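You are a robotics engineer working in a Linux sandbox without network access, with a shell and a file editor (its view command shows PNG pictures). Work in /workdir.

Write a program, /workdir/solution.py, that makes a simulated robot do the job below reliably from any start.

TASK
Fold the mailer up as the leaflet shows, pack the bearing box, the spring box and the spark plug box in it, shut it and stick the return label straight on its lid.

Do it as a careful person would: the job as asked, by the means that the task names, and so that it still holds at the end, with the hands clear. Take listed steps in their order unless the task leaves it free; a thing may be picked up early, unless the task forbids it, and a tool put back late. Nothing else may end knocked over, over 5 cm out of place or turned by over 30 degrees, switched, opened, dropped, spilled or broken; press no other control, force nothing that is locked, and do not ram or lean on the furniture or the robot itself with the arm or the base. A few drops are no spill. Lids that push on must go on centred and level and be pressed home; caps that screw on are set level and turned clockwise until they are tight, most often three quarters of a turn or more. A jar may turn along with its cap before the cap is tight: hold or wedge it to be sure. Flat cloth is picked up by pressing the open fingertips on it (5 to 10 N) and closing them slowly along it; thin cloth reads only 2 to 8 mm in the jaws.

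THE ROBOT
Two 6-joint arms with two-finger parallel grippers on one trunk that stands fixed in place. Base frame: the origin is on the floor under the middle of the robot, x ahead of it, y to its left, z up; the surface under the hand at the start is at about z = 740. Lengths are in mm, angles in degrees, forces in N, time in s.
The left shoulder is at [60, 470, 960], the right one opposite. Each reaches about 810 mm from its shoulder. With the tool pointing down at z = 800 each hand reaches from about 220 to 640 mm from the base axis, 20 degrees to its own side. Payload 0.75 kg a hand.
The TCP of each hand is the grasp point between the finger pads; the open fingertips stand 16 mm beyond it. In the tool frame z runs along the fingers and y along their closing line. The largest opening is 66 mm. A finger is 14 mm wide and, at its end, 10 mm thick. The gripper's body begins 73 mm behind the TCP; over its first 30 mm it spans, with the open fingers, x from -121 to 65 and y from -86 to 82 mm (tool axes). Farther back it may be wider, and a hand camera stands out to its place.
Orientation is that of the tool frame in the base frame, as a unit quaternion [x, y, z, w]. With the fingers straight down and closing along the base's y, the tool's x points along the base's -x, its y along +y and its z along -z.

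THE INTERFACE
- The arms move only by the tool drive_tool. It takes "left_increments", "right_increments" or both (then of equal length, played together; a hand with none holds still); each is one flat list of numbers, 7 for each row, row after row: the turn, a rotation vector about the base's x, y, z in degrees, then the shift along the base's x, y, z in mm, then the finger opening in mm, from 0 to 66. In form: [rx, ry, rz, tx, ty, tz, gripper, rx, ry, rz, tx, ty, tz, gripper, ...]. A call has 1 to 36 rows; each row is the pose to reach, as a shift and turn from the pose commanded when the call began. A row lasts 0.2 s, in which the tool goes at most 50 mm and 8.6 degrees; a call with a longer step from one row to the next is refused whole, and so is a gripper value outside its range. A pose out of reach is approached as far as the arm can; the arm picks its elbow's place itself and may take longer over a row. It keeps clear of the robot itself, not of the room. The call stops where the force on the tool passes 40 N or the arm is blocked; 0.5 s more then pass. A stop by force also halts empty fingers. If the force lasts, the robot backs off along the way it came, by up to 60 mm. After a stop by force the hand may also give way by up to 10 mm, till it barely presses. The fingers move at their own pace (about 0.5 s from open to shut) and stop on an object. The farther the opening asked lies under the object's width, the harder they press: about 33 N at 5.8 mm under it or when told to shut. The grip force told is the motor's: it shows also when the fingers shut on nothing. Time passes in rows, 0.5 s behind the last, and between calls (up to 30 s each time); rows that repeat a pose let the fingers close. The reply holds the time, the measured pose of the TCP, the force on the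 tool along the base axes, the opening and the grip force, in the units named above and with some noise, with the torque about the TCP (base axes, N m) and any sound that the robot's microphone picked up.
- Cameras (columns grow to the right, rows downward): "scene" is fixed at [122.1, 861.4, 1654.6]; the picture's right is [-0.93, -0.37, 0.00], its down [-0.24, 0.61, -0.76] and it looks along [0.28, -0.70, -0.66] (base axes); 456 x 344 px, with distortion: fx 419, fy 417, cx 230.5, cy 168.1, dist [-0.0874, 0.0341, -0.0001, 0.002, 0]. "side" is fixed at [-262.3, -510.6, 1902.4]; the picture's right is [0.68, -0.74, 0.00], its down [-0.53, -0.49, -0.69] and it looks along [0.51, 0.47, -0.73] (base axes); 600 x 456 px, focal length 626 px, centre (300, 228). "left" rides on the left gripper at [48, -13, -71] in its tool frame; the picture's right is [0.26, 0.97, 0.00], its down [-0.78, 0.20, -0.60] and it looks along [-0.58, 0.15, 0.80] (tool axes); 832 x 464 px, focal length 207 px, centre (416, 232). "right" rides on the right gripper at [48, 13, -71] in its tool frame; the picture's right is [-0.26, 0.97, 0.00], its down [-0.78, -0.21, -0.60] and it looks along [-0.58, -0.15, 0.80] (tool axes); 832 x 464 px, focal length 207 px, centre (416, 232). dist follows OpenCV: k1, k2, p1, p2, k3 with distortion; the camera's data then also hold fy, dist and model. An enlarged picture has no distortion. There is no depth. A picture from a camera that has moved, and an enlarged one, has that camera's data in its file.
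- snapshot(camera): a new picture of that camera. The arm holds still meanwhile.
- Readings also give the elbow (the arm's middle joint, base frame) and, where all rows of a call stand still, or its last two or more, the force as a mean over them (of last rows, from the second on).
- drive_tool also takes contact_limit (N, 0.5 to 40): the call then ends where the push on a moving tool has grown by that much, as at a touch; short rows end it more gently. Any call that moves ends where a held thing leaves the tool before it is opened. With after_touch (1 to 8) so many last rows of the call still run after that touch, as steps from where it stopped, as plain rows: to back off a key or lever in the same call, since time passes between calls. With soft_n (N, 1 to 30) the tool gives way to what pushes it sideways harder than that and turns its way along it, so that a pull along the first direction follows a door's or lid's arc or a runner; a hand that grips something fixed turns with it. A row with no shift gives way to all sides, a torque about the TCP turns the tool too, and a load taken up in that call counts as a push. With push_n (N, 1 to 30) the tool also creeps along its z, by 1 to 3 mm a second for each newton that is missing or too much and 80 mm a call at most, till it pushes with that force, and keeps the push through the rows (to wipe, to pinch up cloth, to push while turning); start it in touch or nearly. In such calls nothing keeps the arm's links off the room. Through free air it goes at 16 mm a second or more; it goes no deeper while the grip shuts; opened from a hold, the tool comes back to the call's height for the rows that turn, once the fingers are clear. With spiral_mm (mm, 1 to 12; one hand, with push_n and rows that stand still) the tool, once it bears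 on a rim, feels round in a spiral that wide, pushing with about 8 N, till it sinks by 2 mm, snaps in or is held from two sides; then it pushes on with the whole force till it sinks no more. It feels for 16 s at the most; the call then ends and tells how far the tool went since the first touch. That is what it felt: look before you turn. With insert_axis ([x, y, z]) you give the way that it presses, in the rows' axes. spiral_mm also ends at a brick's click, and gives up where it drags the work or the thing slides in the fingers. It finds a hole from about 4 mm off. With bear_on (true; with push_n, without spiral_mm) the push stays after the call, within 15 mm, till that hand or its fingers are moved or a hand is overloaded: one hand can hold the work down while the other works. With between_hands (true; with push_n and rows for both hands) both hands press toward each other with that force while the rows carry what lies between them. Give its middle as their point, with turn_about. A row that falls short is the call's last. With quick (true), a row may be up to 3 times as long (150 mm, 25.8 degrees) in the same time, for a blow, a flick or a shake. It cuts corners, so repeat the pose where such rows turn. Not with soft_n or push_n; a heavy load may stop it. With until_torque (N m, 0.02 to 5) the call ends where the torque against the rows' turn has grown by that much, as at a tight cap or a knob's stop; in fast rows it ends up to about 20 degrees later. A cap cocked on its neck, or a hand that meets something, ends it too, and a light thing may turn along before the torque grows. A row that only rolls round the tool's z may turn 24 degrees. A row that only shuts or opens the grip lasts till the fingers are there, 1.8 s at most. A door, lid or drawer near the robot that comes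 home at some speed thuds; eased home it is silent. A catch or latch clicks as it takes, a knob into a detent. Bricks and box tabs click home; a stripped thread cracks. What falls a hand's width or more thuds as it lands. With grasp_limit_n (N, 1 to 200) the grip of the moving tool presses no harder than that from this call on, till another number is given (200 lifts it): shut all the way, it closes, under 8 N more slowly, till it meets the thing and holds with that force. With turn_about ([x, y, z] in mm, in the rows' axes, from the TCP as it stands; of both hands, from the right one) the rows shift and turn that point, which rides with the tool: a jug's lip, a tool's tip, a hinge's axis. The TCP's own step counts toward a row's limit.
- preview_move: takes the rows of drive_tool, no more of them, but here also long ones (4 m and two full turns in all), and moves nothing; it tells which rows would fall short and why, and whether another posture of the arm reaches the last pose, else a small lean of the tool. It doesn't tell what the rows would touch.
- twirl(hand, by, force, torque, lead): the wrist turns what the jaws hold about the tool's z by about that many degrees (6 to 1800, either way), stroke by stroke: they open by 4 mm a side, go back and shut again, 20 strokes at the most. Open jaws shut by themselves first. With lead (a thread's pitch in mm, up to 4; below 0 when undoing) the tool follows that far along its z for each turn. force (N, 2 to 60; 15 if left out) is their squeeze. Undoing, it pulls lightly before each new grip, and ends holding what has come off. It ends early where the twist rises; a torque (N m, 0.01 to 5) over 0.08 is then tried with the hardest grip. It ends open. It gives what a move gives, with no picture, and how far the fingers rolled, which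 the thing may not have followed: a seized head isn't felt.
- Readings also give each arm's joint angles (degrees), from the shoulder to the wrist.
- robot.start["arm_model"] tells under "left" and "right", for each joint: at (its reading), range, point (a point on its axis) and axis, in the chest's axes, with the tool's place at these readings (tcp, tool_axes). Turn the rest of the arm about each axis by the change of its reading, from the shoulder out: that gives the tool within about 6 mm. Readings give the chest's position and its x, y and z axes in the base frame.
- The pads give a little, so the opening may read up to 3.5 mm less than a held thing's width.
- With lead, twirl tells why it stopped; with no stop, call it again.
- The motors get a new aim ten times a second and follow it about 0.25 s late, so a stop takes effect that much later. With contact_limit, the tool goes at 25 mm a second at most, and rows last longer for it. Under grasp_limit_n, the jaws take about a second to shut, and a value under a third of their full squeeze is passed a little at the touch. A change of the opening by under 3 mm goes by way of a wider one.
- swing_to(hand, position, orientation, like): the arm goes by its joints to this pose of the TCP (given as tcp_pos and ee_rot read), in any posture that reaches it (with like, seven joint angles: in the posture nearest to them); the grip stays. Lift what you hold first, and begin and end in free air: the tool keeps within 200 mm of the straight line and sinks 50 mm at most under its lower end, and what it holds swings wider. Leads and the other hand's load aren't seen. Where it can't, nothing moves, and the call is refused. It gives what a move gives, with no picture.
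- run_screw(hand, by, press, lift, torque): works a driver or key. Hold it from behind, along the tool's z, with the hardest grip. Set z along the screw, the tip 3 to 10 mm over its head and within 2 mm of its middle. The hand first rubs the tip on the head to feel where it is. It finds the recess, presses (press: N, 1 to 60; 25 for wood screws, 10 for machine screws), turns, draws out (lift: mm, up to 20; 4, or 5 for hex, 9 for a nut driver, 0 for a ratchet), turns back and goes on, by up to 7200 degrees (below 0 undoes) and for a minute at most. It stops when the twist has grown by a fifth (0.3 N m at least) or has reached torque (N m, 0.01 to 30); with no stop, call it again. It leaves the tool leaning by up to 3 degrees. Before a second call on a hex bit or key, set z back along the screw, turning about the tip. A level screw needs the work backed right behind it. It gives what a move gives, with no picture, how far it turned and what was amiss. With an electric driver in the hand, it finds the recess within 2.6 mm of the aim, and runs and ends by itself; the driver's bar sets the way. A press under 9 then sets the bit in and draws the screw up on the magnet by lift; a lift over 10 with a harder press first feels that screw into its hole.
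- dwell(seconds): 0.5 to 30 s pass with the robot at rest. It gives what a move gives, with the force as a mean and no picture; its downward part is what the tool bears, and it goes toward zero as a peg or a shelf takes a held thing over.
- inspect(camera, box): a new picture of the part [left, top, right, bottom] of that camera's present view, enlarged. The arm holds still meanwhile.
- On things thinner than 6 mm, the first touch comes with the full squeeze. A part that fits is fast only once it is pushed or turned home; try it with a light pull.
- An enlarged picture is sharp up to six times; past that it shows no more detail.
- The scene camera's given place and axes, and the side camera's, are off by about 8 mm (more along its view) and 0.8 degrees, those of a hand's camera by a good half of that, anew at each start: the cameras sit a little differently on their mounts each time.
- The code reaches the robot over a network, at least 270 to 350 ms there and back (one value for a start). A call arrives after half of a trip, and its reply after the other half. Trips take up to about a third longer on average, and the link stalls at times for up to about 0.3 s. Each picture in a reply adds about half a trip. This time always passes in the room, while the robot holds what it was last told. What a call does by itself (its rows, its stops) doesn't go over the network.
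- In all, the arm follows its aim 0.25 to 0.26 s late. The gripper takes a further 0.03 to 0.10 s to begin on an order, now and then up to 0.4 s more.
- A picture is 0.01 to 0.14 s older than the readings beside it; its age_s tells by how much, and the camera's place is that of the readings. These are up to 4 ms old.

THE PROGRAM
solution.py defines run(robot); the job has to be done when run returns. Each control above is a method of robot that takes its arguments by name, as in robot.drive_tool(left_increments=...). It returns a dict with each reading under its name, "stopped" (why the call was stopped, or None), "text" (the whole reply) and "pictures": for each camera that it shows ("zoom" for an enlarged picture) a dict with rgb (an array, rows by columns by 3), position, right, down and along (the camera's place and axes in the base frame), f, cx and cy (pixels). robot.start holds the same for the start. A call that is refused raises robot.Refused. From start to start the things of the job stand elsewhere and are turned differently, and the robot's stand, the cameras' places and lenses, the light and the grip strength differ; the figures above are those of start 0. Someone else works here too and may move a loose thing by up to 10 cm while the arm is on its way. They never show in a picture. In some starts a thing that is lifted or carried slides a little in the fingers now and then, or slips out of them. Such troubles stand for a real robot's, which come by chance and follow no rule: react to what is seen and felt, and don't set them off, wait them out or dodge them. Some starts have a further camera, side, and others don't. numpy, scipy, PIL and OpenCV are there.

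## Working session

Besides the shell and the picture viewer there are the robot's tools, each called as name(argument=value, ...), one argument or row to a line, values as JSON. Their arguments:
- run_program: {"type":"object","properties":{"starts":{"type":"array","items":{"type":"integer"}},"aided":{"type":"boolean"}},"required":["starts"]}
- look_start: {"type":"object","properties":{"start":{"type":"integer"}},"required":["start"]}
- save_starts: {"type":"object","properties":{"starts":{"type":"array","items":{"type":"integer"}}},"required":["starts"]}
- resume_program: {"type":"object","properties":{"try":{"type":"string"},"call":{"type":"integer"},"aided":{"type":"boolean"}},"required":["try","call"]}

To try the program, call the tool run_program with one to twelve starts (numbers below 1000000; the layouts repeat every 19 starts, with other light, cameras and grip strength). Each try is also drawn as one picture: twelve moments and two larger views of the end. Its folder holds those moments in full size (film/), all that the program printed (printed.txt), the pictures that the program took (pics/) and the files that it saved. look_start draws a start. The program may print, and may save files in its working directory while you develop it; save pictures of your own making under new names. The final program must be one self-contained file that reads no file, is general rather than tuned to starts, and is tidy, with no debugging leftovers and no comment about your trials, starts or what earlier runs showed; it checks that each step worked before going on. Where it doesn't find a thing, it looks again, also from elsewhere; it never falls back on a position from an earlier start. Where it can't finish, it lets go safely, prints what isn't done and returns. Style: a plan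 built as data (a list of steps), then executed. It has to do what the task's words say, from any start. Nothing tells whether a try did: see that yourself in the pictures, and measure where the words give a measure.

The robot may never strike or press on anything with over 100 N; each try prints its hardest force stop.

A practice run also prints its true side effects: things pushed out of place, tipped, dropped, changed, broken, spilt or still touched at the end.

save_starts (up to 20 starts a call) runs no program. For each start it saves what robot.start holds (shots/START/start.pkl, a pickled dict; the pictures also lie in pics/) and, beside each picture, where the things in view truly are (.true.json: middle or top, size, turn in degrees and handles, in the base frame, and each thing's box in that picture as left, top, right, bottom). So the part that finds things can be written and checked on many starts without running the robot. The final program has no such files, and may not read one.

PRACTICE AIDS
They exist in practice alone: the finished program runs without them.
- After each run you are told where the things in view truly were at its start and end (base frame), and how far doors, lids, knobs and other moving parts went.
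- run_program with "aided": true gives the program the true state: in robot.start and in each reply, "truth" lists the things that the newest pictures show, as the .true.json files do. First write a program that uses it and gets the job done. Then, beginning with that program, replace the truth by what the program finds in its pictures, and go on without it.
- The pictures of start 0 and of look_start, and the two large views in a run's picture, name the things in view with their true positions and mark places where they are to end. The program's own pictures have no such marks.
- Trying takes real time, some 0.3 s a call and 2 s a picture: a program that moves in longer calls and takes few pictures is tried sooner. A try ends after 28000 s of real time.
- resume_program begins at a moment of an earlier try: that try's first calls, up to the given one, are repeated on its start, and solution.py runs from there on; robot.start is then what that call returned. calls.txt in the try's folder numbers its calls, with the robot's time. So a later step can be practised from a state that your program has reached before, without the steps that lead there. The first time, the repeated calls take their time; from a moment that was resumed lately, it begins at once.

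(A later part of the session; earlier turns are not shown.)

```bash
cd /workdir; cat s/g_job.py; cat w/glue.py; cat w/mk.py
```

```text
# ---------------------------------------------------------------- the plan

class Step:
    """what: in words; action, details: the method and its arguments; hold: how the mailer is held meanwhile;
    bends: the angles that it should leave hinges at; least: the angles that show it is done;
    slack: how much less will do after two tries; locks: those hinges then stay as they are; tries: how often to try.
    """

    def __init__(self, what, action, *details, hold=None, bends=None, least=None, slack=0, locks=False, tries=4):
        self.what, self.action, self.details, self.hold = what, action, details, hold
        self.bends, self.least, self.slack, self.locks, self.tries = bends or {}, least or {}, slack, locks, tries


def ear_steps(hand):
    hold, front, back = (OTHER[hand], 'clamp'), f'{hand} front ear', f'{hand} back ear'
    return [Step(f'fold the {front} in', Job.fold_ear, hand, 'front', hold=hold, bends={front: 91}, least={front: 68}),
            Step(f'fold the {back} in', Job.fold_ear, hand, 'back', hold=hold, bends={back: 93, front: 86, 'back': 75},
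                 least={back: 68}),
            Step(f'set the {front} square again', Job.fold_ear, hand, 'front', 104, 1, hold=hold, bends={front: 91},
                 least={front: 85}, slack=8)]


def side_steps(hand):
    hold, outer, inner = (OTHER[hand], 'clamp'), f'{hand} outer', f'{hand} inner'
    square = dict.fromkeys([outer, inner, f'{hand} front ear', f'{hand} back ear'], 90)
    return [Step('stand the back wall upright', Job.nudge_back_wall, hand, hold=hold, bends={'back': 87},
                 least={'back': 83}, slack=5),
            Step(f'lift the {hand} side flap', Job.nick, hand, SIDE_FLAP[hand], 4, 52, hold=hold, bends={inner: 8}, least={inner: 3.5}),
            Step(f'raise the {hand} side', Job.raise_side, hand, hold=hold, bends={outer: 48, inner: 14}, least={outer: 32}),
            Step(f'roll the {hand} side over and lock it', Job.roll_side, hand, hold=hold, bends=square,
                 least={outer: 82, inner: 80}, locks=True)]


def make_plan():
    by_right, by_left = ('right', 'press', (0, -6), (14, 0), (-1, 0, 0)), ('left', 'press', (15, 15), (-16, 4), (1, 0, 0))
    by_flap, by_wall = ('right', 'press', (214, 0), (9, 0), (-1, 0, 0)), ('right', 'steady')
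    return [
        Step('look round', Job.survey),
        *(Step(f'move the {name} out of the way', Job.make_room, name) for name in BOXES),
        Step('lay the blank square', Job.slide, 'back', tries=10),
        Step('lift the lid end', Job.nick, 'left', LID_FLAP, 3.8, 40, hold=by_right, bends={'back': 5}, least={'back': 2}),
        Step('raise the back wall', Job.lift, 'left', LID_FLAP, 68, 12, 2.2, 12, hold=by_right,
             bends={'back': 30, 'lid': 0}, least={'back': 24}),
        Step('turn the blank', Job.slide, 'front', tries=6),
        Step('lift the front edge', Job.nick, 'right', FRONT_FLAP, 2.7, 36, hold=by_left, bends={'front': 9}, least={'front': 5}),
        Step('raise the front wall', Job.lift, 'right', FRONT_FLAP, 100, 9, 2.5, 0.5, hold=by_left,
             bends={'front': 53}, least={'front': 32}),
        Step('fold the back wall up', Job.set_back_wall, hold=by_flap,
             bends={'back': 87, 'lid': 0, 'left back ear': -12, 'right back ear': -12}, least={'back': 84}, slack=6),
        Step('fold the front wall up', Job.set_front_wall, hold=by_flap,
             bends={'front': 87, 'left front ear': -9, 'right front ear': -9}, least={'front': 74}),
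        Step('lay the tray square', Job.carry, 'ears', hold=('right', 'clamp')),
        *ear_steps('right'),
        Step('bring the tray to the middle', Job.carry, 'tray', hold=('left', 'clamp', 32, 12)),
        *ear_steps('left'), *side_steps('left'), *side_steps('right'),
        *(Step(f'pack the {name}', Job.pack, name, tries=6) for name in BOXES),
        Step('fold the right wing in', Job.fold_wing, 'right', hold=('left', 'clamp', 32, 12),
             bends={'right wing': 92, 'lid': 2}, least={'right wing': 78}),
        Step('fold the left wing in', Job.fold_wing, 'left', hold=('right', 'clamp', 28, 8),
             bends={'left wing': 92, 'lid': 2}, least={'left wing': 78}),
        Step('crease the tuck', Job.crease_tuck, hold=by_wall, bends={'tuck': 50, 'lid': 3}, least={'tuck': 32}),
        Step('shut the lid', Job.shut, hold=by_wall, bends={'lid': 92, 'tuck': 90}, least={'lid': 84}),
        Step('stick the label on', Job.stick_label, tries=6),
        Step('press the label down', Job.press_label, tries=2),
    ]


class Job(Labelling):
    """Carries out the steps: each is checked, and tried again if it has not worked."""

    laying = None

    def reached(self, step):
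        done = all(self.angles[hinge] >= least - step.slack * (self.tries > 1) for hinge, least in step.least.items())
        if done and step.locks:
            self.locked.update(step.bends)
        return done

    def withdraw(self, hand):
        """Back a hand away from whatever it touches."""
        p, R = self.m.arms[hand].tips()
        grip = min(66, max(self.m.opening(hand), 0) + 12)
        for way in (-R[:, 2] * 80 + Z * 10, Z * 80, -R[:, 2] * 30):
            try:
                return self.go(WORLD, **{hand: [Key(grip=grip, rows=3), Key(p + way, rows=6)]})
            except Failed:
                pass

    def stand_back(self):
        """Set down a box, and take the hands off the mailer."""
        if 'left' in self.loads:
            self.put_back()
        for hand in self.free_hands():
            if self.m.arms[hand].tips()[0][2] < TABLE + 200:
                self.withdraw(hand)
        self.let_go()

    def keep_in_place(self, step):
        """If the open mailer has been moved far from where it was last laid, lay it there again."""
        if step.action in (Job.slide, Job.carry):
            self.laying = step
        elif self.laying and self.angles['lid'] < 45 and not self.mailer.near(self.station(*self.laying.details), 40, 15):
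            self.attempt(self.laying, False)

    def attempt(self, step, after_trouble):
        if after_trouble:
            self.stand_back()
        if self.errors and step.action is not Job.survey:
            if after_trouble:
                self.look(step.bends, step.bends)
            if step.least and self.reached(step):
                return True
            self.keep_in_place(step)
            self.secure(step.hold)
        step.action(self, *step.details)
        if step.least:
            self.look(step.bends, step.least)
        return self.reached(step)

    def perform(self, step):
        trouble = None
        for self.tries in range(step.tries):
            try:
                if self.attempt(step, bool(trouble)):
                    return
                trouble = None
            except (Failed, self.m.robot.Refused) as why:
                trouble = why
            print(f'{self.m.reply["time"]:.0f} s, {step.what}: {trouble or "it does not stay"}')
        raise Failed(trouble or 'it does not stay')

    def finish(self):
        for _ in range(3):
            try:
                self.stand_back()
                return self.go(WORLD, **{hand: [gaze(hand, 400, 330, 420, 180, (480, 250))] for hand in self.free_hands()})
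            except (Failed, self.m.robot.Refused) as why:
                print(f'clear the hands: {why}')


def run(robot):
    job, plan = Job(Motion(robot)), make_plan()
    for i, step in enumerate(plan):
        try:
            job.perform(step)
        except Failed as why:
            print(f'Could not {step.what}: {why}.', 'Not done:', *(f'- {rest.what}' for rest in plan[i:]), sep='\n')
            break
    else:
        print('The mailer is folded, packed, shut and labelled.')
    job.finish()

def experiment(j,plan):
    global JAW_SLOPE
    K=int(re.findall(r'\d+',os.getcwd())[-1])//19
    j.i=0; j.survey(); j.i=35
    ys=np.arange(-30,220,5); y=min(ys,key=lambda y:abs(j.mailer.out((0,y,0))[0]-400)); c=j.mailer.out((60,y,0))
    spot=Frame(c[0],c[1],-90,TABLE+3); true=j.mailer; j.mailer=Frame(370,20,-91); j.peel_label(); j.mailer=true; key=j.label_key
    print('grip',j.label_grip,'spot',f3(spot))
    j.m.wait(25)
    def pr(tag,snap=False):
        s=''; L=None
        if snap:
            r=j.m.robot.snapshot(camera='right'); T={t['name']:t for t in r['truth']}; L=T.get('return label',{}); m=T.get('mailer',{})
            s=f"label {spot.into(L['centre']).round() if L else ''} {L.get('yaw')} {L.get('tilt')}"
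        print(tag,f"e{(spot.R.T@(j.m.measured('right')[0]-j.m.arms['right'].tips()[0])).round()} F{(spot.R.T@j.m.reply['right_force']).round()}",s)
    JAW_SLOPE=36.0; z=30
    j.go(spot,True,right=[key((0,0,100),swing=True),key((0,0,z+15)),key((0,0,z),rows=4)],left=[Key((-60, 10, 110), aim(lean(-30, 0), -X), 0, swing=True)]); pr('low',1)
    j.go(spot, left=[Key((-5, 18, 30)), Key((-5, 18, 2), rows=4), Key(push=-Z * 20, rows=4),Key(push=-Z * 20, rows=3)])
    j.go(spot, right=[key((0,0,z+4),10,rows=3),Key(rows=2)]); pr('open',1)
    k=key((0,0,z+4),10); way=polar(j.label_grip[0]-90)
    for s in (10,20,35):
        j.go(spot,right=[Key(k.p+way*s,rows=4)]); pr(s,s>10)
import sys,pickle,glob,os
# usage: mk.py FROM TO TRUTH [run_start]   (FROM -1: from the start)
fr,to,tr=map(int,sys.argv[1:4]); head=f'FROM,TO,TRUTH={fr},{to},{tr}\n'
if len(sys.argv)>4:
    d='/workdir/runs/'+sys.argv[4]; t=pickle.load(open(f'{d}/state{fr}.pkl','rb'))['time']
    c=min([(abs(float(l.split()[1])-t),int(l.split()[0])) for l in open(d+'/calls.txt') if l[0].isdigit()])[1]
    head+=f'RESUME={os.path.basename(d)!r}\n'; print('resume',os.path.basename(d),c)
parts=sorted(glob.glob('/workdir/s/[a-w]_*.py'))+['/workdir/s/x_dev.py']
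parts+=sys.argv[5:]
open('/workdir/solution.py','w').write(head+''.join(open(p).read() for p in parts))
```

```bash
cd /workdir; cat s/b_bot.py; cat s/x_dev.py; sed -n '/^def experiment/,$p' runs/072_start0/solution.py | tail -60
```

```text
# ---------------------------------------------------------------- moving

class Key:
    """A pose to pass through, in the frame of the move.

    p: where the point `at` (tool axes, from between the fingertips) goes; R: tool axes; grip: the opening;
    push: the force that the fingertips exert; rows: how long it takes; swing: go there by the joints.
    """

    def __init__(self, p=None, R=None, grip=None, push=(0, 0, 0), rows=None, at=(0, 0, 0), swing=False):
        self.p, self.R, self.grip, self.push = p, R, grip, vec(push)
        self.rows, self.at, self.swing = rows, vec(at), swing


class Arm:
    """What is known of one arm: the errors of its readings, and what it was last told."""

    def __init__(self, hand):
        self.hand, self.offset, self.trail = hand, np.zeros(6), np.zeros(6)
        self.command = self.q = self.push = self.grip = self.adrift = None

    def read(self, reply):
        """The joint angles as the motors read them."""
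        h = self.hand
        near = np.radians(np.delete(reply[h + '_joint angles'], 2)) * SENSE[h]
        q = inverse(h, vec(reply[h + '_tcp_pos']), Rotation.from_quat(reply[h + '_ee_rot']).as_matrix(), near)
        return near if q is None else q

    def tips(self, q=None):
        """The point between the fingertips and the tool axes; by default where they were last sent."""
        p, R = forward(self.hand, self.q if q is None else q)
        return p + R[:, 2] * TIP, R

    def ease(self, frame, keys, q):
        """The least leeway of the joints on the way from q through these keys."""
        try:
            return min(leeway(q), *(leeway(row[0]) for row in self.route(frame, [Key(), *keys], q)))
        except Failed:
            return -1

    def route(self, frame, keys, q=None, count=None):
        """Joint angles, push and opening for each row through these keys, or through the first few of them."""
        h, q, push, grip, rows = self.hand, self.q if q is None else q, self.push, self.grip, []
        for i, key in enumerate(keys[:count]):
            p0, R0 = self.tips(q)
            R1 = R0 if key.R is None else frame.R @ key.R
            p1 = p0 if key.p is None else frame.out(key.p) - R1 @ key.at
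            push1, grip1, q0 = frame.R @ key.push, grip if key.grip is None else key.grip, q
            if key.swing:
                q1 = max(postures(h, p1 - R1[:, 2] * TIP, R1), default=None,
                         key=lambda q: min(self.ease(frame, keys[i + 1:], q), 12))
                if leeway(q1) < 0:
                    raise Failed(f'the {h} hand cannot reach {np.round(p1)}')
                n = key.rows or int(np.degrees(abs(q1 - q0) * vec(0.25, 0.25, 0.2, 0.14, 0.16, 0.13)).max() * 1.3) + 2
            else:
                spin = rotvec(R1 @ R0.T)
                n = key.rows or int(max(np.linalg.norm(p1 - p0) / 25, np.linalg.norm(spin) / 5)) + 1
            for t in np.arange(1, n + 1) / n:
                if key.swing:
                    q = raised(h, q0 + (q1 - q0) * t, lowest(h, q0)[2] * (1 - t) + lowest(h, q1)[2] * t)
                else:
                    R = turn(spin * t) @ R0
                    near, q = q, inverse(h, p0 + (p1 - p0) * t - R[:, 2] * TIP, R, q)
                    if leeway(q) < 0 or abs(q - near).max() > 1:
                        raise Failed(f'the {h} hand cannot go straight to {np.round(p1)}')
                rows.append((q, push + (push1 - push) * t, grip + (grip1 - grip) * t if key.rows else grip1))
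            push, grip = push1, grip1
        return rows

    def advance(self, q, push, grip):
        """The pose and opening to command so that the soft joints come to rest at q."""
        h = self.hand
        load = give(h, q, push)
        self.trail = np.clip(self.trail + np.degrees(q + load - self.q - give(h, q, self.push)) / 0.08, -1, 1)
        self.q, self.push, self.grip = q, push, grip
        sag, play = droop(h, q)
        return (*forward(h, q - self.offset - sag + play * self.trail + load), grip)


class Motion:
    """Both arms, driven in true coordinates."""

    def __init__(self, robot):
        self.robot, self.reply, self.heard = robot, robot.start, ''
        self.arms = {h: Arm(h) for h in HANDS}

    def anchor(self, hand):
        """Make the command known by aiming the arm at where it stands."""
        arm = self.arms[hand]
        q = arm.read(self.reply)
        p, R = arm.command = forward(hand, q - droop(hand, q)[0])
        try:
            self.reply = self.robot.swing_to(hand=hand, position=list(p), orientation=list(Rotation.from_matrix(R).as_quat()),
                                             like=self.reply[hand + '_joint angles'])
            arm.adrift = False
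        except self.robot.Refused:
            arm.adrift = True
        return q

    def settle(self, hand):
        """Start afresh from where the arm stands."""
        arm = self.arms[hand]
        arm.q, arm.push, arm.trail = self.anchor(hand) + arm.offset, np.zeros(3), np.zeros(6)
        if arm.grip is None:
            arm.grip = float(np.clip(self.reply[hand + '_opening'], 0, 66))

    def verify(self, hand):
        """In free air: start afresh if the arm is not where it was sent."""
        arm = self.arms[hand]
        if arm.adrift or self.astray(hand) > 6 or abs(arm.read(self.reply) + arm.offset - arm.q).max() > 0.3:
            self.settle(hand)

    def astray(self, hand):
        """How far the fingertips are from where they were sent."""
        arm = self.arms[hand]
        return np.linalg.norm(arm.tips(arm.read(self.reply) + arm.offset)[0] - arm.tips()[0])

    def bodies(self, hand):
        """The convex parts of the gripper and the arm, where the readings put them."""
        p, R, joints, _ = chain(hand, self.arms[hand].read(self.reply))
        cube = block(*[(-42, 42)] * 3)
        return ([p + (part + Z * TIP) @ R.T for part in gripper_parts(self.opening(hand))]
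                + [np.vstack([joints[i] + cube, joints[i + 1] + cube]) for i in (1, 2)])

    def opening(self, hand):
        return self.reply[hand + '_opening']

    def can(self, hand, frame, keys):
        try:
            return bool(self.arms[hand].route(frame, keys))
        except Failed:
            return False

    def go(self, frame, keys, carrying=False):
        """Play the keys of one hand or both together. After an opening swing, make sure of where the arm has got to."""
        routes, self.heard = {h: self.arms[h].route(frame, k) for h, k in keys.items()}, ''
        swings = {h: self.arms[h].route(frame, k, count=1) for h, k in keys.items() if k[0].swing}
        if swings:
            self.play(swings, carrying)
            for h in swings:
                self.verify(h)
            routes = {h: self.arms[h].route(frame, k[k[0].swing:]) for h, k in keys.items() if k[k[0].swing:]}
        if routes:
            self.play(routes, carrying)

    def play(self, routes, carrying):
        """Unless carrying, what leaves the jaws is no reason to stop."""
        rows = [{h: self.arms[h].advance(*r[min(i, len(r) - 1)]) for h, r in routes.items()}
                for i in range(max(map(len, routes.values())))]
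        while rows:
            rows = self.paced(rows)
            count = -(-len(rows) // -(-len(rows) // 36))
            why = self.send(rows[:count])
            if why and not carrying and 'left the tool' in why:
                count = int(re.search(r'row (\d+)', why)[1]) - 1
                idle = {h: (*arm.command, arm.grip) for h, arm in self.arms.items()}
                rows = [{**idle, **row} for row in rows]
                for h in HANDS:
                    self.anchor(h)
            elif why:
                for h in HANDS:
                    self.settle(h)
                raise Failed(why)
            rows = rows[count:]

    def paced(self, rows):
        """The rows, with more put in wherever a step would be too long."""
        last, paced = {h: self.arms[h].command for h in rows[0]}, []
        for row in rows:
            steps = {h: (p - last[h][0], rotvec(R @ last[h][1].T)) for h, (p, R, _) in row.items()}
            n = int(max(max(np.linalg.norm(d) / 49, np.linalg.norm(r) / 8.5) for d, r in steps.values())) + 1
            paced += [{h: (last[h][0] + d * t, turn(r * t) @ last[h][1], row[h][2]) for h, (d, r) in steps.items()}
                      for t in np.arange(1, n + 1) / n]
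            last = row
        return paced

    def send(self, rows):
        """One call; tells why it ended early, if it did."""
        increments = {}
        for h in rows[0]:
            p0, R0 = self.arms[h].command
            increments[h + '_increments'] = [float(v) for p, R, grip in (row[h] for row in rows)
                                             for v in (*rotvec(R @ R0.T), *(p - p0), grip)]
            self.arms[h].command = rows[-1][h][:2]
        self.reply = self.robot.drive_tool(**increments)
        lines = self.reply['text'].splitlines()
        self.heard += ''.join(line for line in lines if line.startswith('heard'))
        return self.reply['stopped'] or next((line for line in lines if 'out of reach' in line), None)

    def wait(self, seconds):
        self.reply = self.robot.dwell(seconds=seconds)

# ---- dev harness
import pickle, sys, os, glob
np.set_printoptions(precision=1, suppress=True, linewidth=200)
TN={'front wall':'front','back wall':'back','lid':'lid','tuck flap':'tuck'}
for _h in HANDS: TN.update({f'{_h} {a}':f'{_h} {b}' for a,b in (('outer wall','outer'),('wall top','top'),('inner wall','inner'),('front ear','front ear'),('back ear','back ear'),('lid wing','wing'))})
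def true_angles(T): return {TN[t['name'][7:]]:t['now'] for t in T if 'now' in t and t['name'][7:] in TN}
def tied(A):
    A=dict(A)
    for h in HANDS:
        t,i=A.pop(h+' top',None),A.pop(h+' inner',None)
        if t is not None and i is not None: A[h+' inner']=(t+i)/2
    return A
def short(A): return ' '.join(f"{''.join(w[0] for w in n.split()) if ' ' in n else n}={a:.0f}" for n,a in A.items() if abs(a)>=1.5)
def true_pose(T,angles):
    m=T.get('mailer'); src,dst=([(0,0)],[m['centre'][:2]]) if m else ([],[]); pl=fold_up(angles)
    for t in T.values():
        n=TN.get(t['name'][7:])
        if n and n.split()[-1] in('outer','inner','top','front','back','lid'):
            R,tt=pl[n]; o=PANELS[n][3]; c=(o.min(0)+o.max(0))/2
            if n.endswith('inner'): c[0]=np.sign(c[0])*204.3
            src.append((R@c+tt)[:2]); dst.append(t['centre'][:2])
    if len(src)<3: return None
    a,b=np.array(src)@[1,1j],np.array(dst)@[1,1j]; z=((b-b.mean())*np.conj(a-a.mean())).sum(); z/=abs(z); o=b.mean()-z*a.mean()
    return Frame(o.real,o.imag,np.degrees(np.angle(z)))
def f3(F): return np.r_[F.origin[:2],F.yaw]
def log(*a):
    with open('log.txt','a') as f: print(*a,file=f)
class Spy:
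    "the robot, recording"
    def __init__(s,r): s.r=r; s.Refused=r.Refused; s.start=r.start; s.T={}; s.new={}; s.n=0; s.pics=[]; s.all={}; os.makedirs('v',exist_ok=True)
    def __getattr__(s,n):
        def f(**k):
            r=getattr(s.r,n)(**k)
            if n in('snapshot','inspect'):
                T={t['name']:t for t in r.get('truth',[])}; s.T.update(T); s.new.update(T); s.all[s.n]=T; p=dict(r['pictures'][k['camera'] if n=='snapshot' else 'zoom']); p['png']=cv2.imencode('.png',p.pop('rgb')[:,:,::-1])[1]
                pickle.dump(dict(pic=p,hand=k['camera'],truth=T,reply=s.last,step=s.job.i,errors=s.job.errors),open(f'v/{s.n:03d}.pkl','wb')); s.pics.append(s.n); s.n+=1
            else:
                s.last={a:b for a,b in r.items() if a not in('pictures','arm_model','truth')}
                x=[l for l in r['text'].split('\n') if l and not l.startswith(('left_','right_','chest','time','stops so')) and 'joints allow' not in l and 'of its own' not in l]
                if x: log(f"      t{r['time']:.0f}",*x)
            return r
        return f
KEEP=('errors','mailer','label','leaflet','angles','boxes','held','bias','label_grip','A','locked','loads')
Motion.measured=lambda m,h: m.arms[h].tips(m.arms[h].read(m.reply)+m.arms[h].offset)
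class DevJob(Job):
    i=-1; bias=None; label_grip=None; A={}
    def go(s,frame=None,carrying=False,**keys):
        try: Job.go(s,frame,carrying,**keys)
        finally:
            F=frame or s.mailer
            if s.i>0: log(f"        t{s.m.reply['time']:.0f}",*[f"{h[0]}{F.into(s.m.measured(h)[0]).round().astype(int).tolist()} e{(F.R.T@(s.m.measured(h)[0]-s.m.arms[h].tips()[0])).round().astype(int).tolist()}".replace(', ',',')+(f" g{s.m.opening(h):.0f}" if s.m.opening(h)>1 else '')+f" F{np.linalg.norm(s.m.reply[h+'_force']):.0f}" for h in keys])
    def sight_label(s,views,place,*a):
        r=Job.sight_label(s,views,place,*a); t=s.m.robot.new.get('return label'); log('    label',s.m.robot.n-1,r,*([t['centre'],t.get('yaw'),t.get('tilt'),'place',f3(place)] if t else [])); return r
    def look(s,*a): s.m.robot.pics=[]; return Job.look(s,*a)
    def shoot(s,*h): s.m.robot.new={}; return Job.shoot(s,*h)
    def true(s):
        T={}
        for n in s.m.robot.pics[-4:]: T.update(s.m.robot.all[n])
        s.A=true_angles(T.values()); P=true_pose(T,{**s.angles,**s.A}); s.A=tied(s.A)
        if P and s.bias is None: s.bias=f3(s.mailer)-f3(P); s.bias[2]=wrap(s.bias[2])
        return P and Frame(*(f3(P)+s.bias))
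    def track(s,bends,doubtful):
        before=(f3(s.mailer),dict(s.angles)); ok=Job.track(s,bends,doubtful); P=s.true(); m=s.m.robot.new.get('mailer',{})
        with open('looks.pkl','ab') as f: pickle.dump(dict(step=s.i,pics=s.m.robot.pics,bends=bends,doubtful=list(doubtful),before=before,pose=P and f3(P),angles=dict(s.A),got=(f3(s.mailer),dict(s.angles)),held=s.held,tilt=m.get('tilt')),f)
        e=f3(s.mailer)-f3(P or s.mailer); e[2]=wrap(e[2]); E={n:s.angles[n]-a for n,a in s.A.items()}; bad={n:d for n,d in E.items() if abs(d)>10}
        log(f"    look{s.m.robot.pics}",'' if ok else 'UNSEEN',f3(s.mailer),short(s.angles),f"TILT {m['tilt']}" if m.get('tilt') else '','ERR',e,short({n:d for n,d in E.items() if abs(d)>3}))
        if P and (bad or not ok or abs(e).max()>4):
            print('TRACK',s.i,s.m.robot.pics,ok,e,short(bad))
            if TRUTH: s.mailer=P; s.angles={**s.angles,**bends,**s.A}; return True
        return ok
    def probe(s,tag='',only='',print=print):
        r=s.m.robot.snapshot(camera='scene'); A=true_angles(r['truth'])
        print(tag,' '.join(f"{''.join(w[0] for w in n.split())}={a:.1f}" for n,a in sorted(A.items()) if any(w in n for w in only.split(','))),*[f"{h[0]}{s.mailer.into(s.m.measured(h)[0])} g{s.m.opening(h):.1f} F{s.mailer.R.T@s.m.reply[h+'_force']}" for h in s.free_hands()],*[l for l in s.m.reply['text'].split('\n') if 'heard' in l]); return A
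    def find_box(s,name,views):
        r=Job.find_box(s,name,views); t=s.m.robot.new.get(name); F=s.boxes[name]
        log('    box',s.m.robot.pics[-2:],name,f3(F),round(r,2),*([(F.origin[:2]-t['centre'][:2]).round(),round(wrap(F.yaw-t['yaw'],90)),'z',t['foot_top_z'],'tilt',t['tilt']] if t else [])); return r
def dev(st):
    if st.action is not Job.survey: st.action=getattr(DevJob,st.action.__name__)
    return st
_cal=calibrate
def calibrate(shots):
    global align; _al=align
    def align(*a): r=_al(*a); log('hits',(r[2]*100).astype(int)); return r
    try: return _cal(shots)
    finally: align=_al
def run(robot):
    sp=Spy(robot); sp.last={a:b for a,b in robot.start.items() if a not in('pictures','arm_model','truth')}; j=sp.job=DevJob(Motion(sp)); plan=make_plan()
    if FROM>=0:
        S=pickle.load(open(f'/workdir/runs/{RESUME[:3]}_{os.getcwd().split("_")[-1]}/state{FROM}.pkl','rb')); sp.last=S['last']
        for k,v in S['job'].items(): setattr(j,k,Frame(*v[1:]) if type(v)==tuple and v[0]=='F' else v)
        j.boxes={n:Frame(*v) for n,v in j.boxes.items()}
        for h in HANDS: j.m.arms[h].__dict__.update(S['arms'][h])
    if 'experiment' in globals(): j.i=FROM; return experiment(j,plan)
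    for j.i,st in list(enumerate(plan))[max(FROM,0):TO]:
        d={k:getattr(j,k) for k in KEEP}; d['boxes']={n:f3(F) for n,F in d['boxes'].items()}
        pickle.dump(dict(time=j.m.reply['time'],last=sp.last,job={k:('F',*f3(v),v.origin[2]) if isinstance(v,Frame) else v for k,v in d.items()},arms={h:a.__dict__ for h,a in j.m.arms.items()}),open(f'state{j.i}.pkl','wb'))
        log(f"== {j.i} t{j.m.reply['time']:.0f}",st.what)
        try:
            j.perform(dev(st))
            if j.i==0: j.true(); log('survey',j.bias,j.errors,f3(j.leaflet),f3(j.label))
        except Failed as e: print('FAILED',j.i,st.what,e,'|',short(j.angles)); log('FAILED',e); break
        if j.tries: print(j.i,st.what,'tries',j.tries+1)
    else:
        print('END',short(j.angles))
    j.finish()
    for cam in ('side','scene'):
        if cam in robot.start['pictures'] or FROM>=0:
            try: sp.snapshot(camera=cam)
            except robot.Refused: pass
def experiment(j,plan):
    global JAW_SLOPE
    d,T,mode=VAR[int(os.getcwd().split('start')[-1])]; print(d,T,mode)
    j.i=0; j.survey(); j.i=35
    ys=np.arange(-30,220,5); y=min(ys,key=lambda y:abs(j.mailer.out((0,y,0))[0]-420)); c=j.mailer.out((0,y,0))
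    spot=Frame(c[0],c[1],-90,TABLE+3)
    j.label_grip=max(itertools.product((65,),(-1,1)),key=j.label_room); key=j.label_key
    for g in sorted(itertools.product(range(0,76,5),(-1,1)),key=lambda g:abs(g[0]-65)+(g[1]>0)):
        j.label_grip=g
        if j.m.can('right',j.label,[key((0,0,30),66,60,swing=True),key(),key(Z*90)]) and j.label_room(g)>-3: break
    print('grip',j.label_grip,'spot',f3(spot))
    j.go(j.label, right=[key((0, 0, 0), 26, 60,swing=True)])
    j.go(j.label, right=[key((0, d, 0), 26, 30), key((0, d-3, 0), 26, rows=4), key((0,d,0),rows=5), key((0,d,0),rows=2)])
    j.go(j.label, True, right=[key((0, d, 8), rows=3), key((0, 3+d, 25), rows=5), key((0, 8+d, 50), rows=6), key((0, 5+d, 90), rows=6)])
    if T: j.m.wait(T)
    def pr(tag,snap=False):
        s=''
        if snap:
            r=j.m.robot.snapshot(camera='right'); T={t['name']:t for t in r['truth']}; L=T.get('return label',{}); m=T.get('mailer',{})
            s=f"label {spot.into(L['centre']).round() if L else ''} {L.get('yaw')} {L.get('tilt')} mailer {m.get('centre')}"
        print(tag,f"e{spot.R.T@(j.m.measured('right')[0]-j.m.arms['right'].tips()[0])} F{spot.R.T@j.m.reply['right_force']}",s)
    JAW_SLOPE=40.0; z=34 if mode in('shear','-y','twist','up') else 15
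    j.go(spot,True,right=[key((0,d,100),swing=True),key((0,d,z+15)),key((0,d,z),rows=4)],left=[Key((-60, 10, 110), aim(lean(-30, 0), -X), 0, swing=True)]); pr('low',1)
    j.go(spot, left=[Key((-5, 18, 30)), Key((-5, 18, 2), rows=4), Key(push=-Z * 24, rows=4),Key(push=-Z * 24, rows=3)]); pr('pin',1)
    j.go(spot, right=[key((0,d,z+4),10,rows=3),Key(rows=2)]); pr('open',1)
    k=key((0,d,z+4),10); way=polar(j.label_grip[0]-90); R=k.R
    if mode=='-y': way=-Y
    if mode=='up': way=unit(way+Z)
    if mode=='steep': JAW_SLOPE=70.0; R=key().R
    if mode[:4]=='roll': R=R@turn(Z*(25 if mode[4]=='+' else -25))
    if mode=='twist': R=turn(Z*25)@R
    if R is not k.R: j.go(spot,right=[Key(k.p,R,rows=8)]); pr('turned',1)
    for s in (4,8,12,16,20,25,30,40):
        j.go(spot,right=[Key(k.p+way*s,rows=2)]); pr(s,s in(12,20,40))
```

```bash
cd /workdir; cat runs/072_start0/log.txt | tail -40; ls runs | grep -E '^07[1-3]'
```

```text
hits [97 92 98 96 97 97 97 94 98 96 97 93 98 95 97 96 96 96 98 97]
    box [18, 19] bearing box [586.  393.1  43.6] 0.27 [-9.  1.] 2 z [740.0, 759.0] tilt 0
    box [18, 19] spring box [415.8 280.6  49. ] 0.6 [-8.  1.] 1 z [740.0, 758.0] tilt 0
    box [18, 19] spark plug box [597.  233.5 100.1] 0.41 [-8.  1.] -1 z [740.0, 762.0] tilt 0
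        t101 r[66,-51,22] e[-1,0,0] g26 F5
        t110 r[15,-29,-1] e[-1,-2,-1] g4 F12
        t115 r[16,-22,89] e[0,0,-1] F7
        t124 r[14,-29,35] e[-2,-2,1] F7 l[-59,12,110] e[1,2,0] F6
        t128 l[-2,17,3] e[3,-1,1] F23
        t131 r[14,-27,39] e[-2,0,1] g10 F8
        t133 r[19,-29,39] e[-1,0,1] g10 F8
        t134 r[23,-30,39] e[-1,0,1] g10 F9
        t135 r[26,-32,39] e[-1,0,1] g10 F7
        t137 r[29,-34,39] e[-1,0,1] g10 F9
        t138 r[33,-35,39] e[-1,0,1] g10 F7
        t140 r[38,-38,38] e[0,0,0] g10 F7
        t141 r[43,-40,39] e[-1,0,1] g10 F8
        t143 r[51,-43,39] e[-1,0,1] g10 F7
071_start30
072_start0
072_start1
072_start12
072_start13
072_start14
072_start2
072_start3
072_start4
072_start6
072_start7
072_start8
072_start9
073_start38
073_start41
073_start43
073_start44
073_start46
073_start47
073_start50
073_start52
073_start53
073_start54
073_start55
073_start56
```

```bash
cd /workdir; cp old/solution_076.py solution.py; sed -n '/^== 35/,$p' runs/077_start125/log.txt | cut -c1-200 | head -120; cat runs/077_start125/printed.txt | tail -20; cat w/t21.py
```

```text
== 35 t2017 stick the label on
        t2024 r[187,-23,139] e[-3,2,-1] F7
        t2031 l[-212,-58,245] e[2,0,0] g66 F5 r[215,-51,245] e[0,1,0] g66 F4
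    look[178, 179]  [372.9  23.3 -90.8] front=89 back=92 lid=92 tuck=86 lo=90 li=90 lfe=90 lbe=90 lw=92 ro=90 ri=90 rfe=90 rbe=90 rw=95  ERR [-0.4 -0.5  0. ] 
        t2048 l[464,22,877] e[1,-1,0] F4
        t2054 l[-212,-57,244] e[2,1,-1] g66 F6 r[214,-51,250] e[-1,1,5] g66 F2
    look[180, 181]  [ 451.7   21.2 -101. ] front=88 back=86 lid=94 tuck=80 lo=90 li=90 lfe=90 lbe=90 lw=92 ro=90 ri=90 rfe=90 rbe=90 rw=95  ERR [-0.1 -1.4  0. ] 
    label 181 None [454.0, -435.0, 815.0] -50.0 0 place [372.6   3.4 -90.8]
        t2063 l[443,326,1069] e[0,0,0] g66 F9 r[443,-326,1069] e[0,0,0] g66 F9
        t2071 r[66,-51,51] e[-1,-1,0] g66 F2
    label 184 [ 1.5 -1.9  0.6] [454.0, -435.0, 815.0] -50.0 0 place [ 452.7 -435.8  -50.4]
        t2076 r[17,-26,2] e[1,1,2] F8
        t2081 r[16,-22,91] e[0,0,1] F7
        t2090 r[14,-30,45] e[-2,-3,0] F5
        t2095 l[362,29,947] e[3,0,3] g66 F7
        t2108 l[-213,-57,244] e[1,1,-1] g66 F7
        t2114 l[-192,-132,274] e[1,1,-1] g66 F6
    look[186, 187]  [ 451.1   20.9 -101.6] front=87 back=86 lid=95 tuck=78 lo=90 li=90 lfe=90 lbe=90 lw=92 ro=90 ri=90 rfe=90 rbe=90 rw=95  ERR [-0.7 -1.6 -0.6] tuck=-4
        t2122 l[-198,-98,246] e[2,-1,1] g66 F7
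        t2128 l[-164,-165,275] e[0,1,0] g66 F7
    look[188, 189]  [ 451.8   20.5 -101.2] front=88 back=85 lid=96 tuck=78 lo=90 li=90 lfe=90 lbe=90 lw=92 ro=90 ri=90 rfe=90 rbe=90 rw=95  ERR [ 0.  -2.1 -0.3] tuck=-4
    label 189 None [368.0, 5.0, 830.0] -83.0 31 place [ 448.     0.8 -101.2]
        t2134 r[16,-26,46] e[0,1,1] F5
        t2140 l[401,26,943] e[-1,0,0] g66 F10
    label 190 [ 0.5 -3.5  2.8] [445.0, 2.0, 834.0] -94.0 31 place [446.    1.2 -99.2]
        t2144 r[16,-27,44] e[0,0,-1] F6
        t2146 l[401,25,943] e[-1,-1,0] g66 F7
    label 191 [ 0.2 -1.7 -0.3] [446.0, 2.0, 831.0] -97.0 31 place [446.    1.2 -99.2]
        t2158 l[-59,13,71] e[1,3,1] F11
        t2160 r[16,-26,12] e[0,0,0] F6
        t2164 l[1,20,5] e[1,-2,3] F24
      t2166 stopped in row 6 (left hand): the force on the tool passed its limit at 40 N (the readings are from after the stop); the commanded pose is now the measured one
        t2168 r[17,-25,19] e[0,0,0] g9 F1
        t2171 l[476,34,889] e[0,0,0] g12 F12
        t2175 l[-199,-95,244] e[1,0,-1] g66 F8
        t2181 l[-165,-164,275] e[1,2,0] g66 F7
    look[192, 193]  [ 451.4   17.9 -101.1] front=88 back=86 lid=96 tuck=78 lo=90 li=90 lfe=90 lbe=90 lw=92 ro=90 ri=90 rfe=90 rbe=90 rw=95  ERR [ 0.4 -2.3 -0.2] tuck=-3
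    label 193 [-1.5  1.6  3.7] [450.0, 2.0, 814.0] -100.0 10 place [ 447.5   -1.8 -101.1]
        t2188 r[15,-26,45] e[-1,1,0] F6
        t2194 l[402,24,943] e[0,0,0] g66 F10
    label 194 [-1.4 -3.9  2.7] [444.0, 1.0, 832.0] -94.0 31 place [445.6  -1.4 -99.1]
        t2198 r[14,-27,45] e[-2,0,0] F4
        t2199 l[402,22,944] e[0,-1,1] g66 F7
    label 195 [ 0.4 -1.5  0.5] [446.0, -1.0, 831.0] -96.0 31 place [445.6  -1.4 -99.1]
        t2211 l[-59,13,73] e[1,3,3] F2
        t2214 r[15,-25,13] e[-1,1,1] F7
        t2217 l[1,22,5] e[1,0,3] F20
        t2223 r[74,-55,104] e[-1,-1,-1] g10 F4
        t2225 l[-59,11,60] e[1,1,0] F12
        t2235 l[402,25,941] e[0,2,-2] g66 F9
    label 196 None [403.0, -41.0, 887.0] -80.0 31 place [ 447.5   -1.8 -101.1]
        t2247 l[-200,-94,245] e[1,1,0] g66 F8
        t2253 l[-165,-164,275] e[1,1,0] g66 F7
    look[197, 198]  [415.6 -23.4 -89.5] front=89 back=86 lid=96 tuck=80 lo=90 li=90 lfe=90 lbe=90 lw=92 ro=90 ri=90 rfe=90 rbe=90 rw=95  ERR [-0.1 -2.5 -0.1] 
    label 198 None [404.0, -40.0, 890.0] -80.0 30 place [415.8 -43.4 -89.5]
        t2260 r[16,-27,47] e[0,0,2] F5
        t2266 l[393,5,942] e[1,0,1] g66 F11
    label 199 [-12.9  -7.9  16.6] [409.0, -32.0, 831.0] -66.0 31 place [413.8 -43.4 -87.5]
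        t2270 r[16,-27,45] e[0,0,0] F8
        t2271 l[392,3,942] e[0,-2,1] g66 F2
    label 200 [-1.2 -3.3 -0.4] [413.0, -44.0, 829.0] -83.0 30 place [413.8 -43.4 -87.5]
        t2282 l[-60,11,70] e[0,1,0] F2
        t2284 r[16,-26,13] e[0,0,1] F5
        t2288 l[1,22,6] e[1,0,4] F20
        t2293 r[74,-55,104] e[-1,0,-1] g10 F6
        t2296 l[-59,10,59] e[1,0,-1] F10
        t2304 l[393,5,943] e[1,1,1] g66 F4
    label 201 None [371.0, -85.0, 884.0] -73.0 31 place [415.8 -43.4 -89.5]
        t2315 l[-214,-52,245] e[2,1,0] g66 F7
        t2321 l[-195,-127,275] e[1,2,0] g66 F6
    look[202, 203]  [389.5 -58.3 -81.4] front=90 back=88 lid=95 tuck=82 lo=90 li=90 lfe=90 lbe=90 lw=92 ro=90 ri=90 rfe=90 rbe=90 rw=95  ERR [ 0.1 -2.  -0.4] tuck=-4
    label 203 None [371.0, -84.0, 886.0] -73.0 31 place [392.5 -78.  -81.4]
        t2329 r[17,-27,45] e[1,0,0] F6
        t2335 l[379,-6,942] e[0,0,1] g66 F10
    label 204 [-21.2  -9.7  27.9] [380.0, -61.0, 828.0] -49.0 29 place [390.5 -78.3 -79.4]
        t2339 r[16,-26,45] e[0,1,0] F7
        t2340 l[380,-7,942] e[1,-1,2] g66 F6
    label 205 [-3.7 -3.6 -0.9] [390.0, -78.0, 828.0] -77.0 28 place [390.5 -78.3 -79.4]
        t2350 l[-59,9,70] e[1,-1,0] F3
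        t2353 r[17,-25,12] e[1,1,0] F6
        t2356 l[1,20,7] e[1,-2,5] F21
        t2361 r[74,-54,105] e[-1,0,0] g9 F6
        t2364 l[-59,12,60] e[1,2,0] F10
        t2371 l[381,-5,941] e[2,1,1] g66 F5
    label 206 None [346.0, -121.0, 880.0] -73.0 31 place [392.5 -78.  -81.4]
        t2381 l[-221,-20,244] e[0,2,-1] g66 F7
        t2388 l[-210,-98,275] e[2,1,0] g66 F7
    look[207, 208]  [354.  -92.3 -78.6] front=90 back=88 lid=94 tuck=82 lo=90 li=90 lfe=90 lbe=90 lw=92 ro=90 ri=90 rfe=90 rbe=90 rw=95  ERR [ 0.3 -2.  -0.2] rw=4 tuck=-3
    label 208 None [347.0, -120.0, 883.0] -73.0 30 place [ 358.  -111.9  -78.6]
        t2396 r[16,-26,46] e[0,1,1] F5
        t2401 l[343,-17,941] e[-2,0,0] g66 F8
    label 209 [-29.9  -8.2  32.1] [345.0, -88.0, 827.0] -43.0 28 place [ 356.1 -112.3  -76.6]
        t2405 r[15,-27,47] e[-1,0,2] F6
        t2406 l[345,-18,941] e[0,-2,0] g66 F6
    label 210 [-4.6 -4.4  1.2] [354.0, -113.0, 828.0] -75.0 28 place [ 356.1 -112.3  -76.6]
        t2410 r[16,-26,47] e[0,1,2] F6
        t2412 l[346,-18,941] e[1,-2,1] g66 F4
    label 211 [ 2.4 -2.7 -0.1] [357.0, -120.0, 828.0] -76.0 28 place [ 356.1 -112.3  -76.6]
        t2421 l[-59,10,71] e[1,0,1] F9
        t2424 r[16,-25,12] e[0,1,0] F6
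        t2427 l[0,20,6] e[0,-2,4] F29
      t2432 right hand out of reach, approached as far as the arm can: row 18 (row 18: the arm would meet the robot's body; short by 7.0 mm and 0.0 degrees)
        t2434 r[56,-39,33] e[0,1,1] g10 F4
FAILED right hand out of reach, approached as far as the arm can: row 18 (row 18: the arm would meet the robot's body; short by 7.0 mm and 0.0 degrees)
        t2437 l[360,-77,891] e[1,0,1] g12 F11
        t2441 l[444,326,1067] e[1,0,-2] g66 F6
INJ pack 30 [364.9  20.7 -90.2] [323.5  62.9 -99.9] False
1542 s, pack the spark plug box: the mailer has moved
30 pack the spark plug box tries 2
INJ label [372.9  23.3 -90.8] [ 451.7   21.2 -101. ]
2116 s, stick the label on: the mailer has moved
2168 s, stick the label on: stopped in row 6 (left hand): the force on the tool passed its limit at 40 N (the readings are from after the stop); the commanded pose is now the measured one
2236 s, stick the label on: the label is not on the lid
2305 s, stick the label on: the label is not on the lid
2373 s, stick the label on: the label is not on the lid
2434 s, stick the label on: right hand out of reach, approached as far as the arm can: row 18 (row 18: the arm would meet the robot's body; short by 7.0 mm and 0.0 degrees)
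FAILED 35 stick the label on right hand out of reach, approached as far as the arm can: row 18 (row 18: the arm would meet the robot's body; short by 7.0 mm and 0.0 degrees) | front=90 back=88 lid=94 tuck=82 lo=90 li=90 lfe=90 lbe=90 lw=92 ro=90 ri=90 rfe=90 rbe=90 rw=95
exec(open('/workdir/w/tr.py').read().replace("Shot(FM(d),d['hand'])","Shot(FM(d),d['hand'],())"))
ims=[]
for a in sys.argv[1:]:
    k,n=a.split(':'); v=load(k if '_' in k else f'077_start{k}',int(n)); c=v.project(vec(v.truth['return label']['centre'])).astype(int)
    im=cv2.copyMakeBorder(v.bgr,200,200,200,200,0)[c[1]+200-60:c[1]+200+60,c[0]+200-60:c[0]+200+60]
    im=cv2.resize(im,None,fx=2.6,fy=2.6,interpolation=cv2.INTER_CUBIC); cv2.putText(im,a,(4,18),0,.6,(0,255,0),2); ims.append(im)
mont(ims,4)
```

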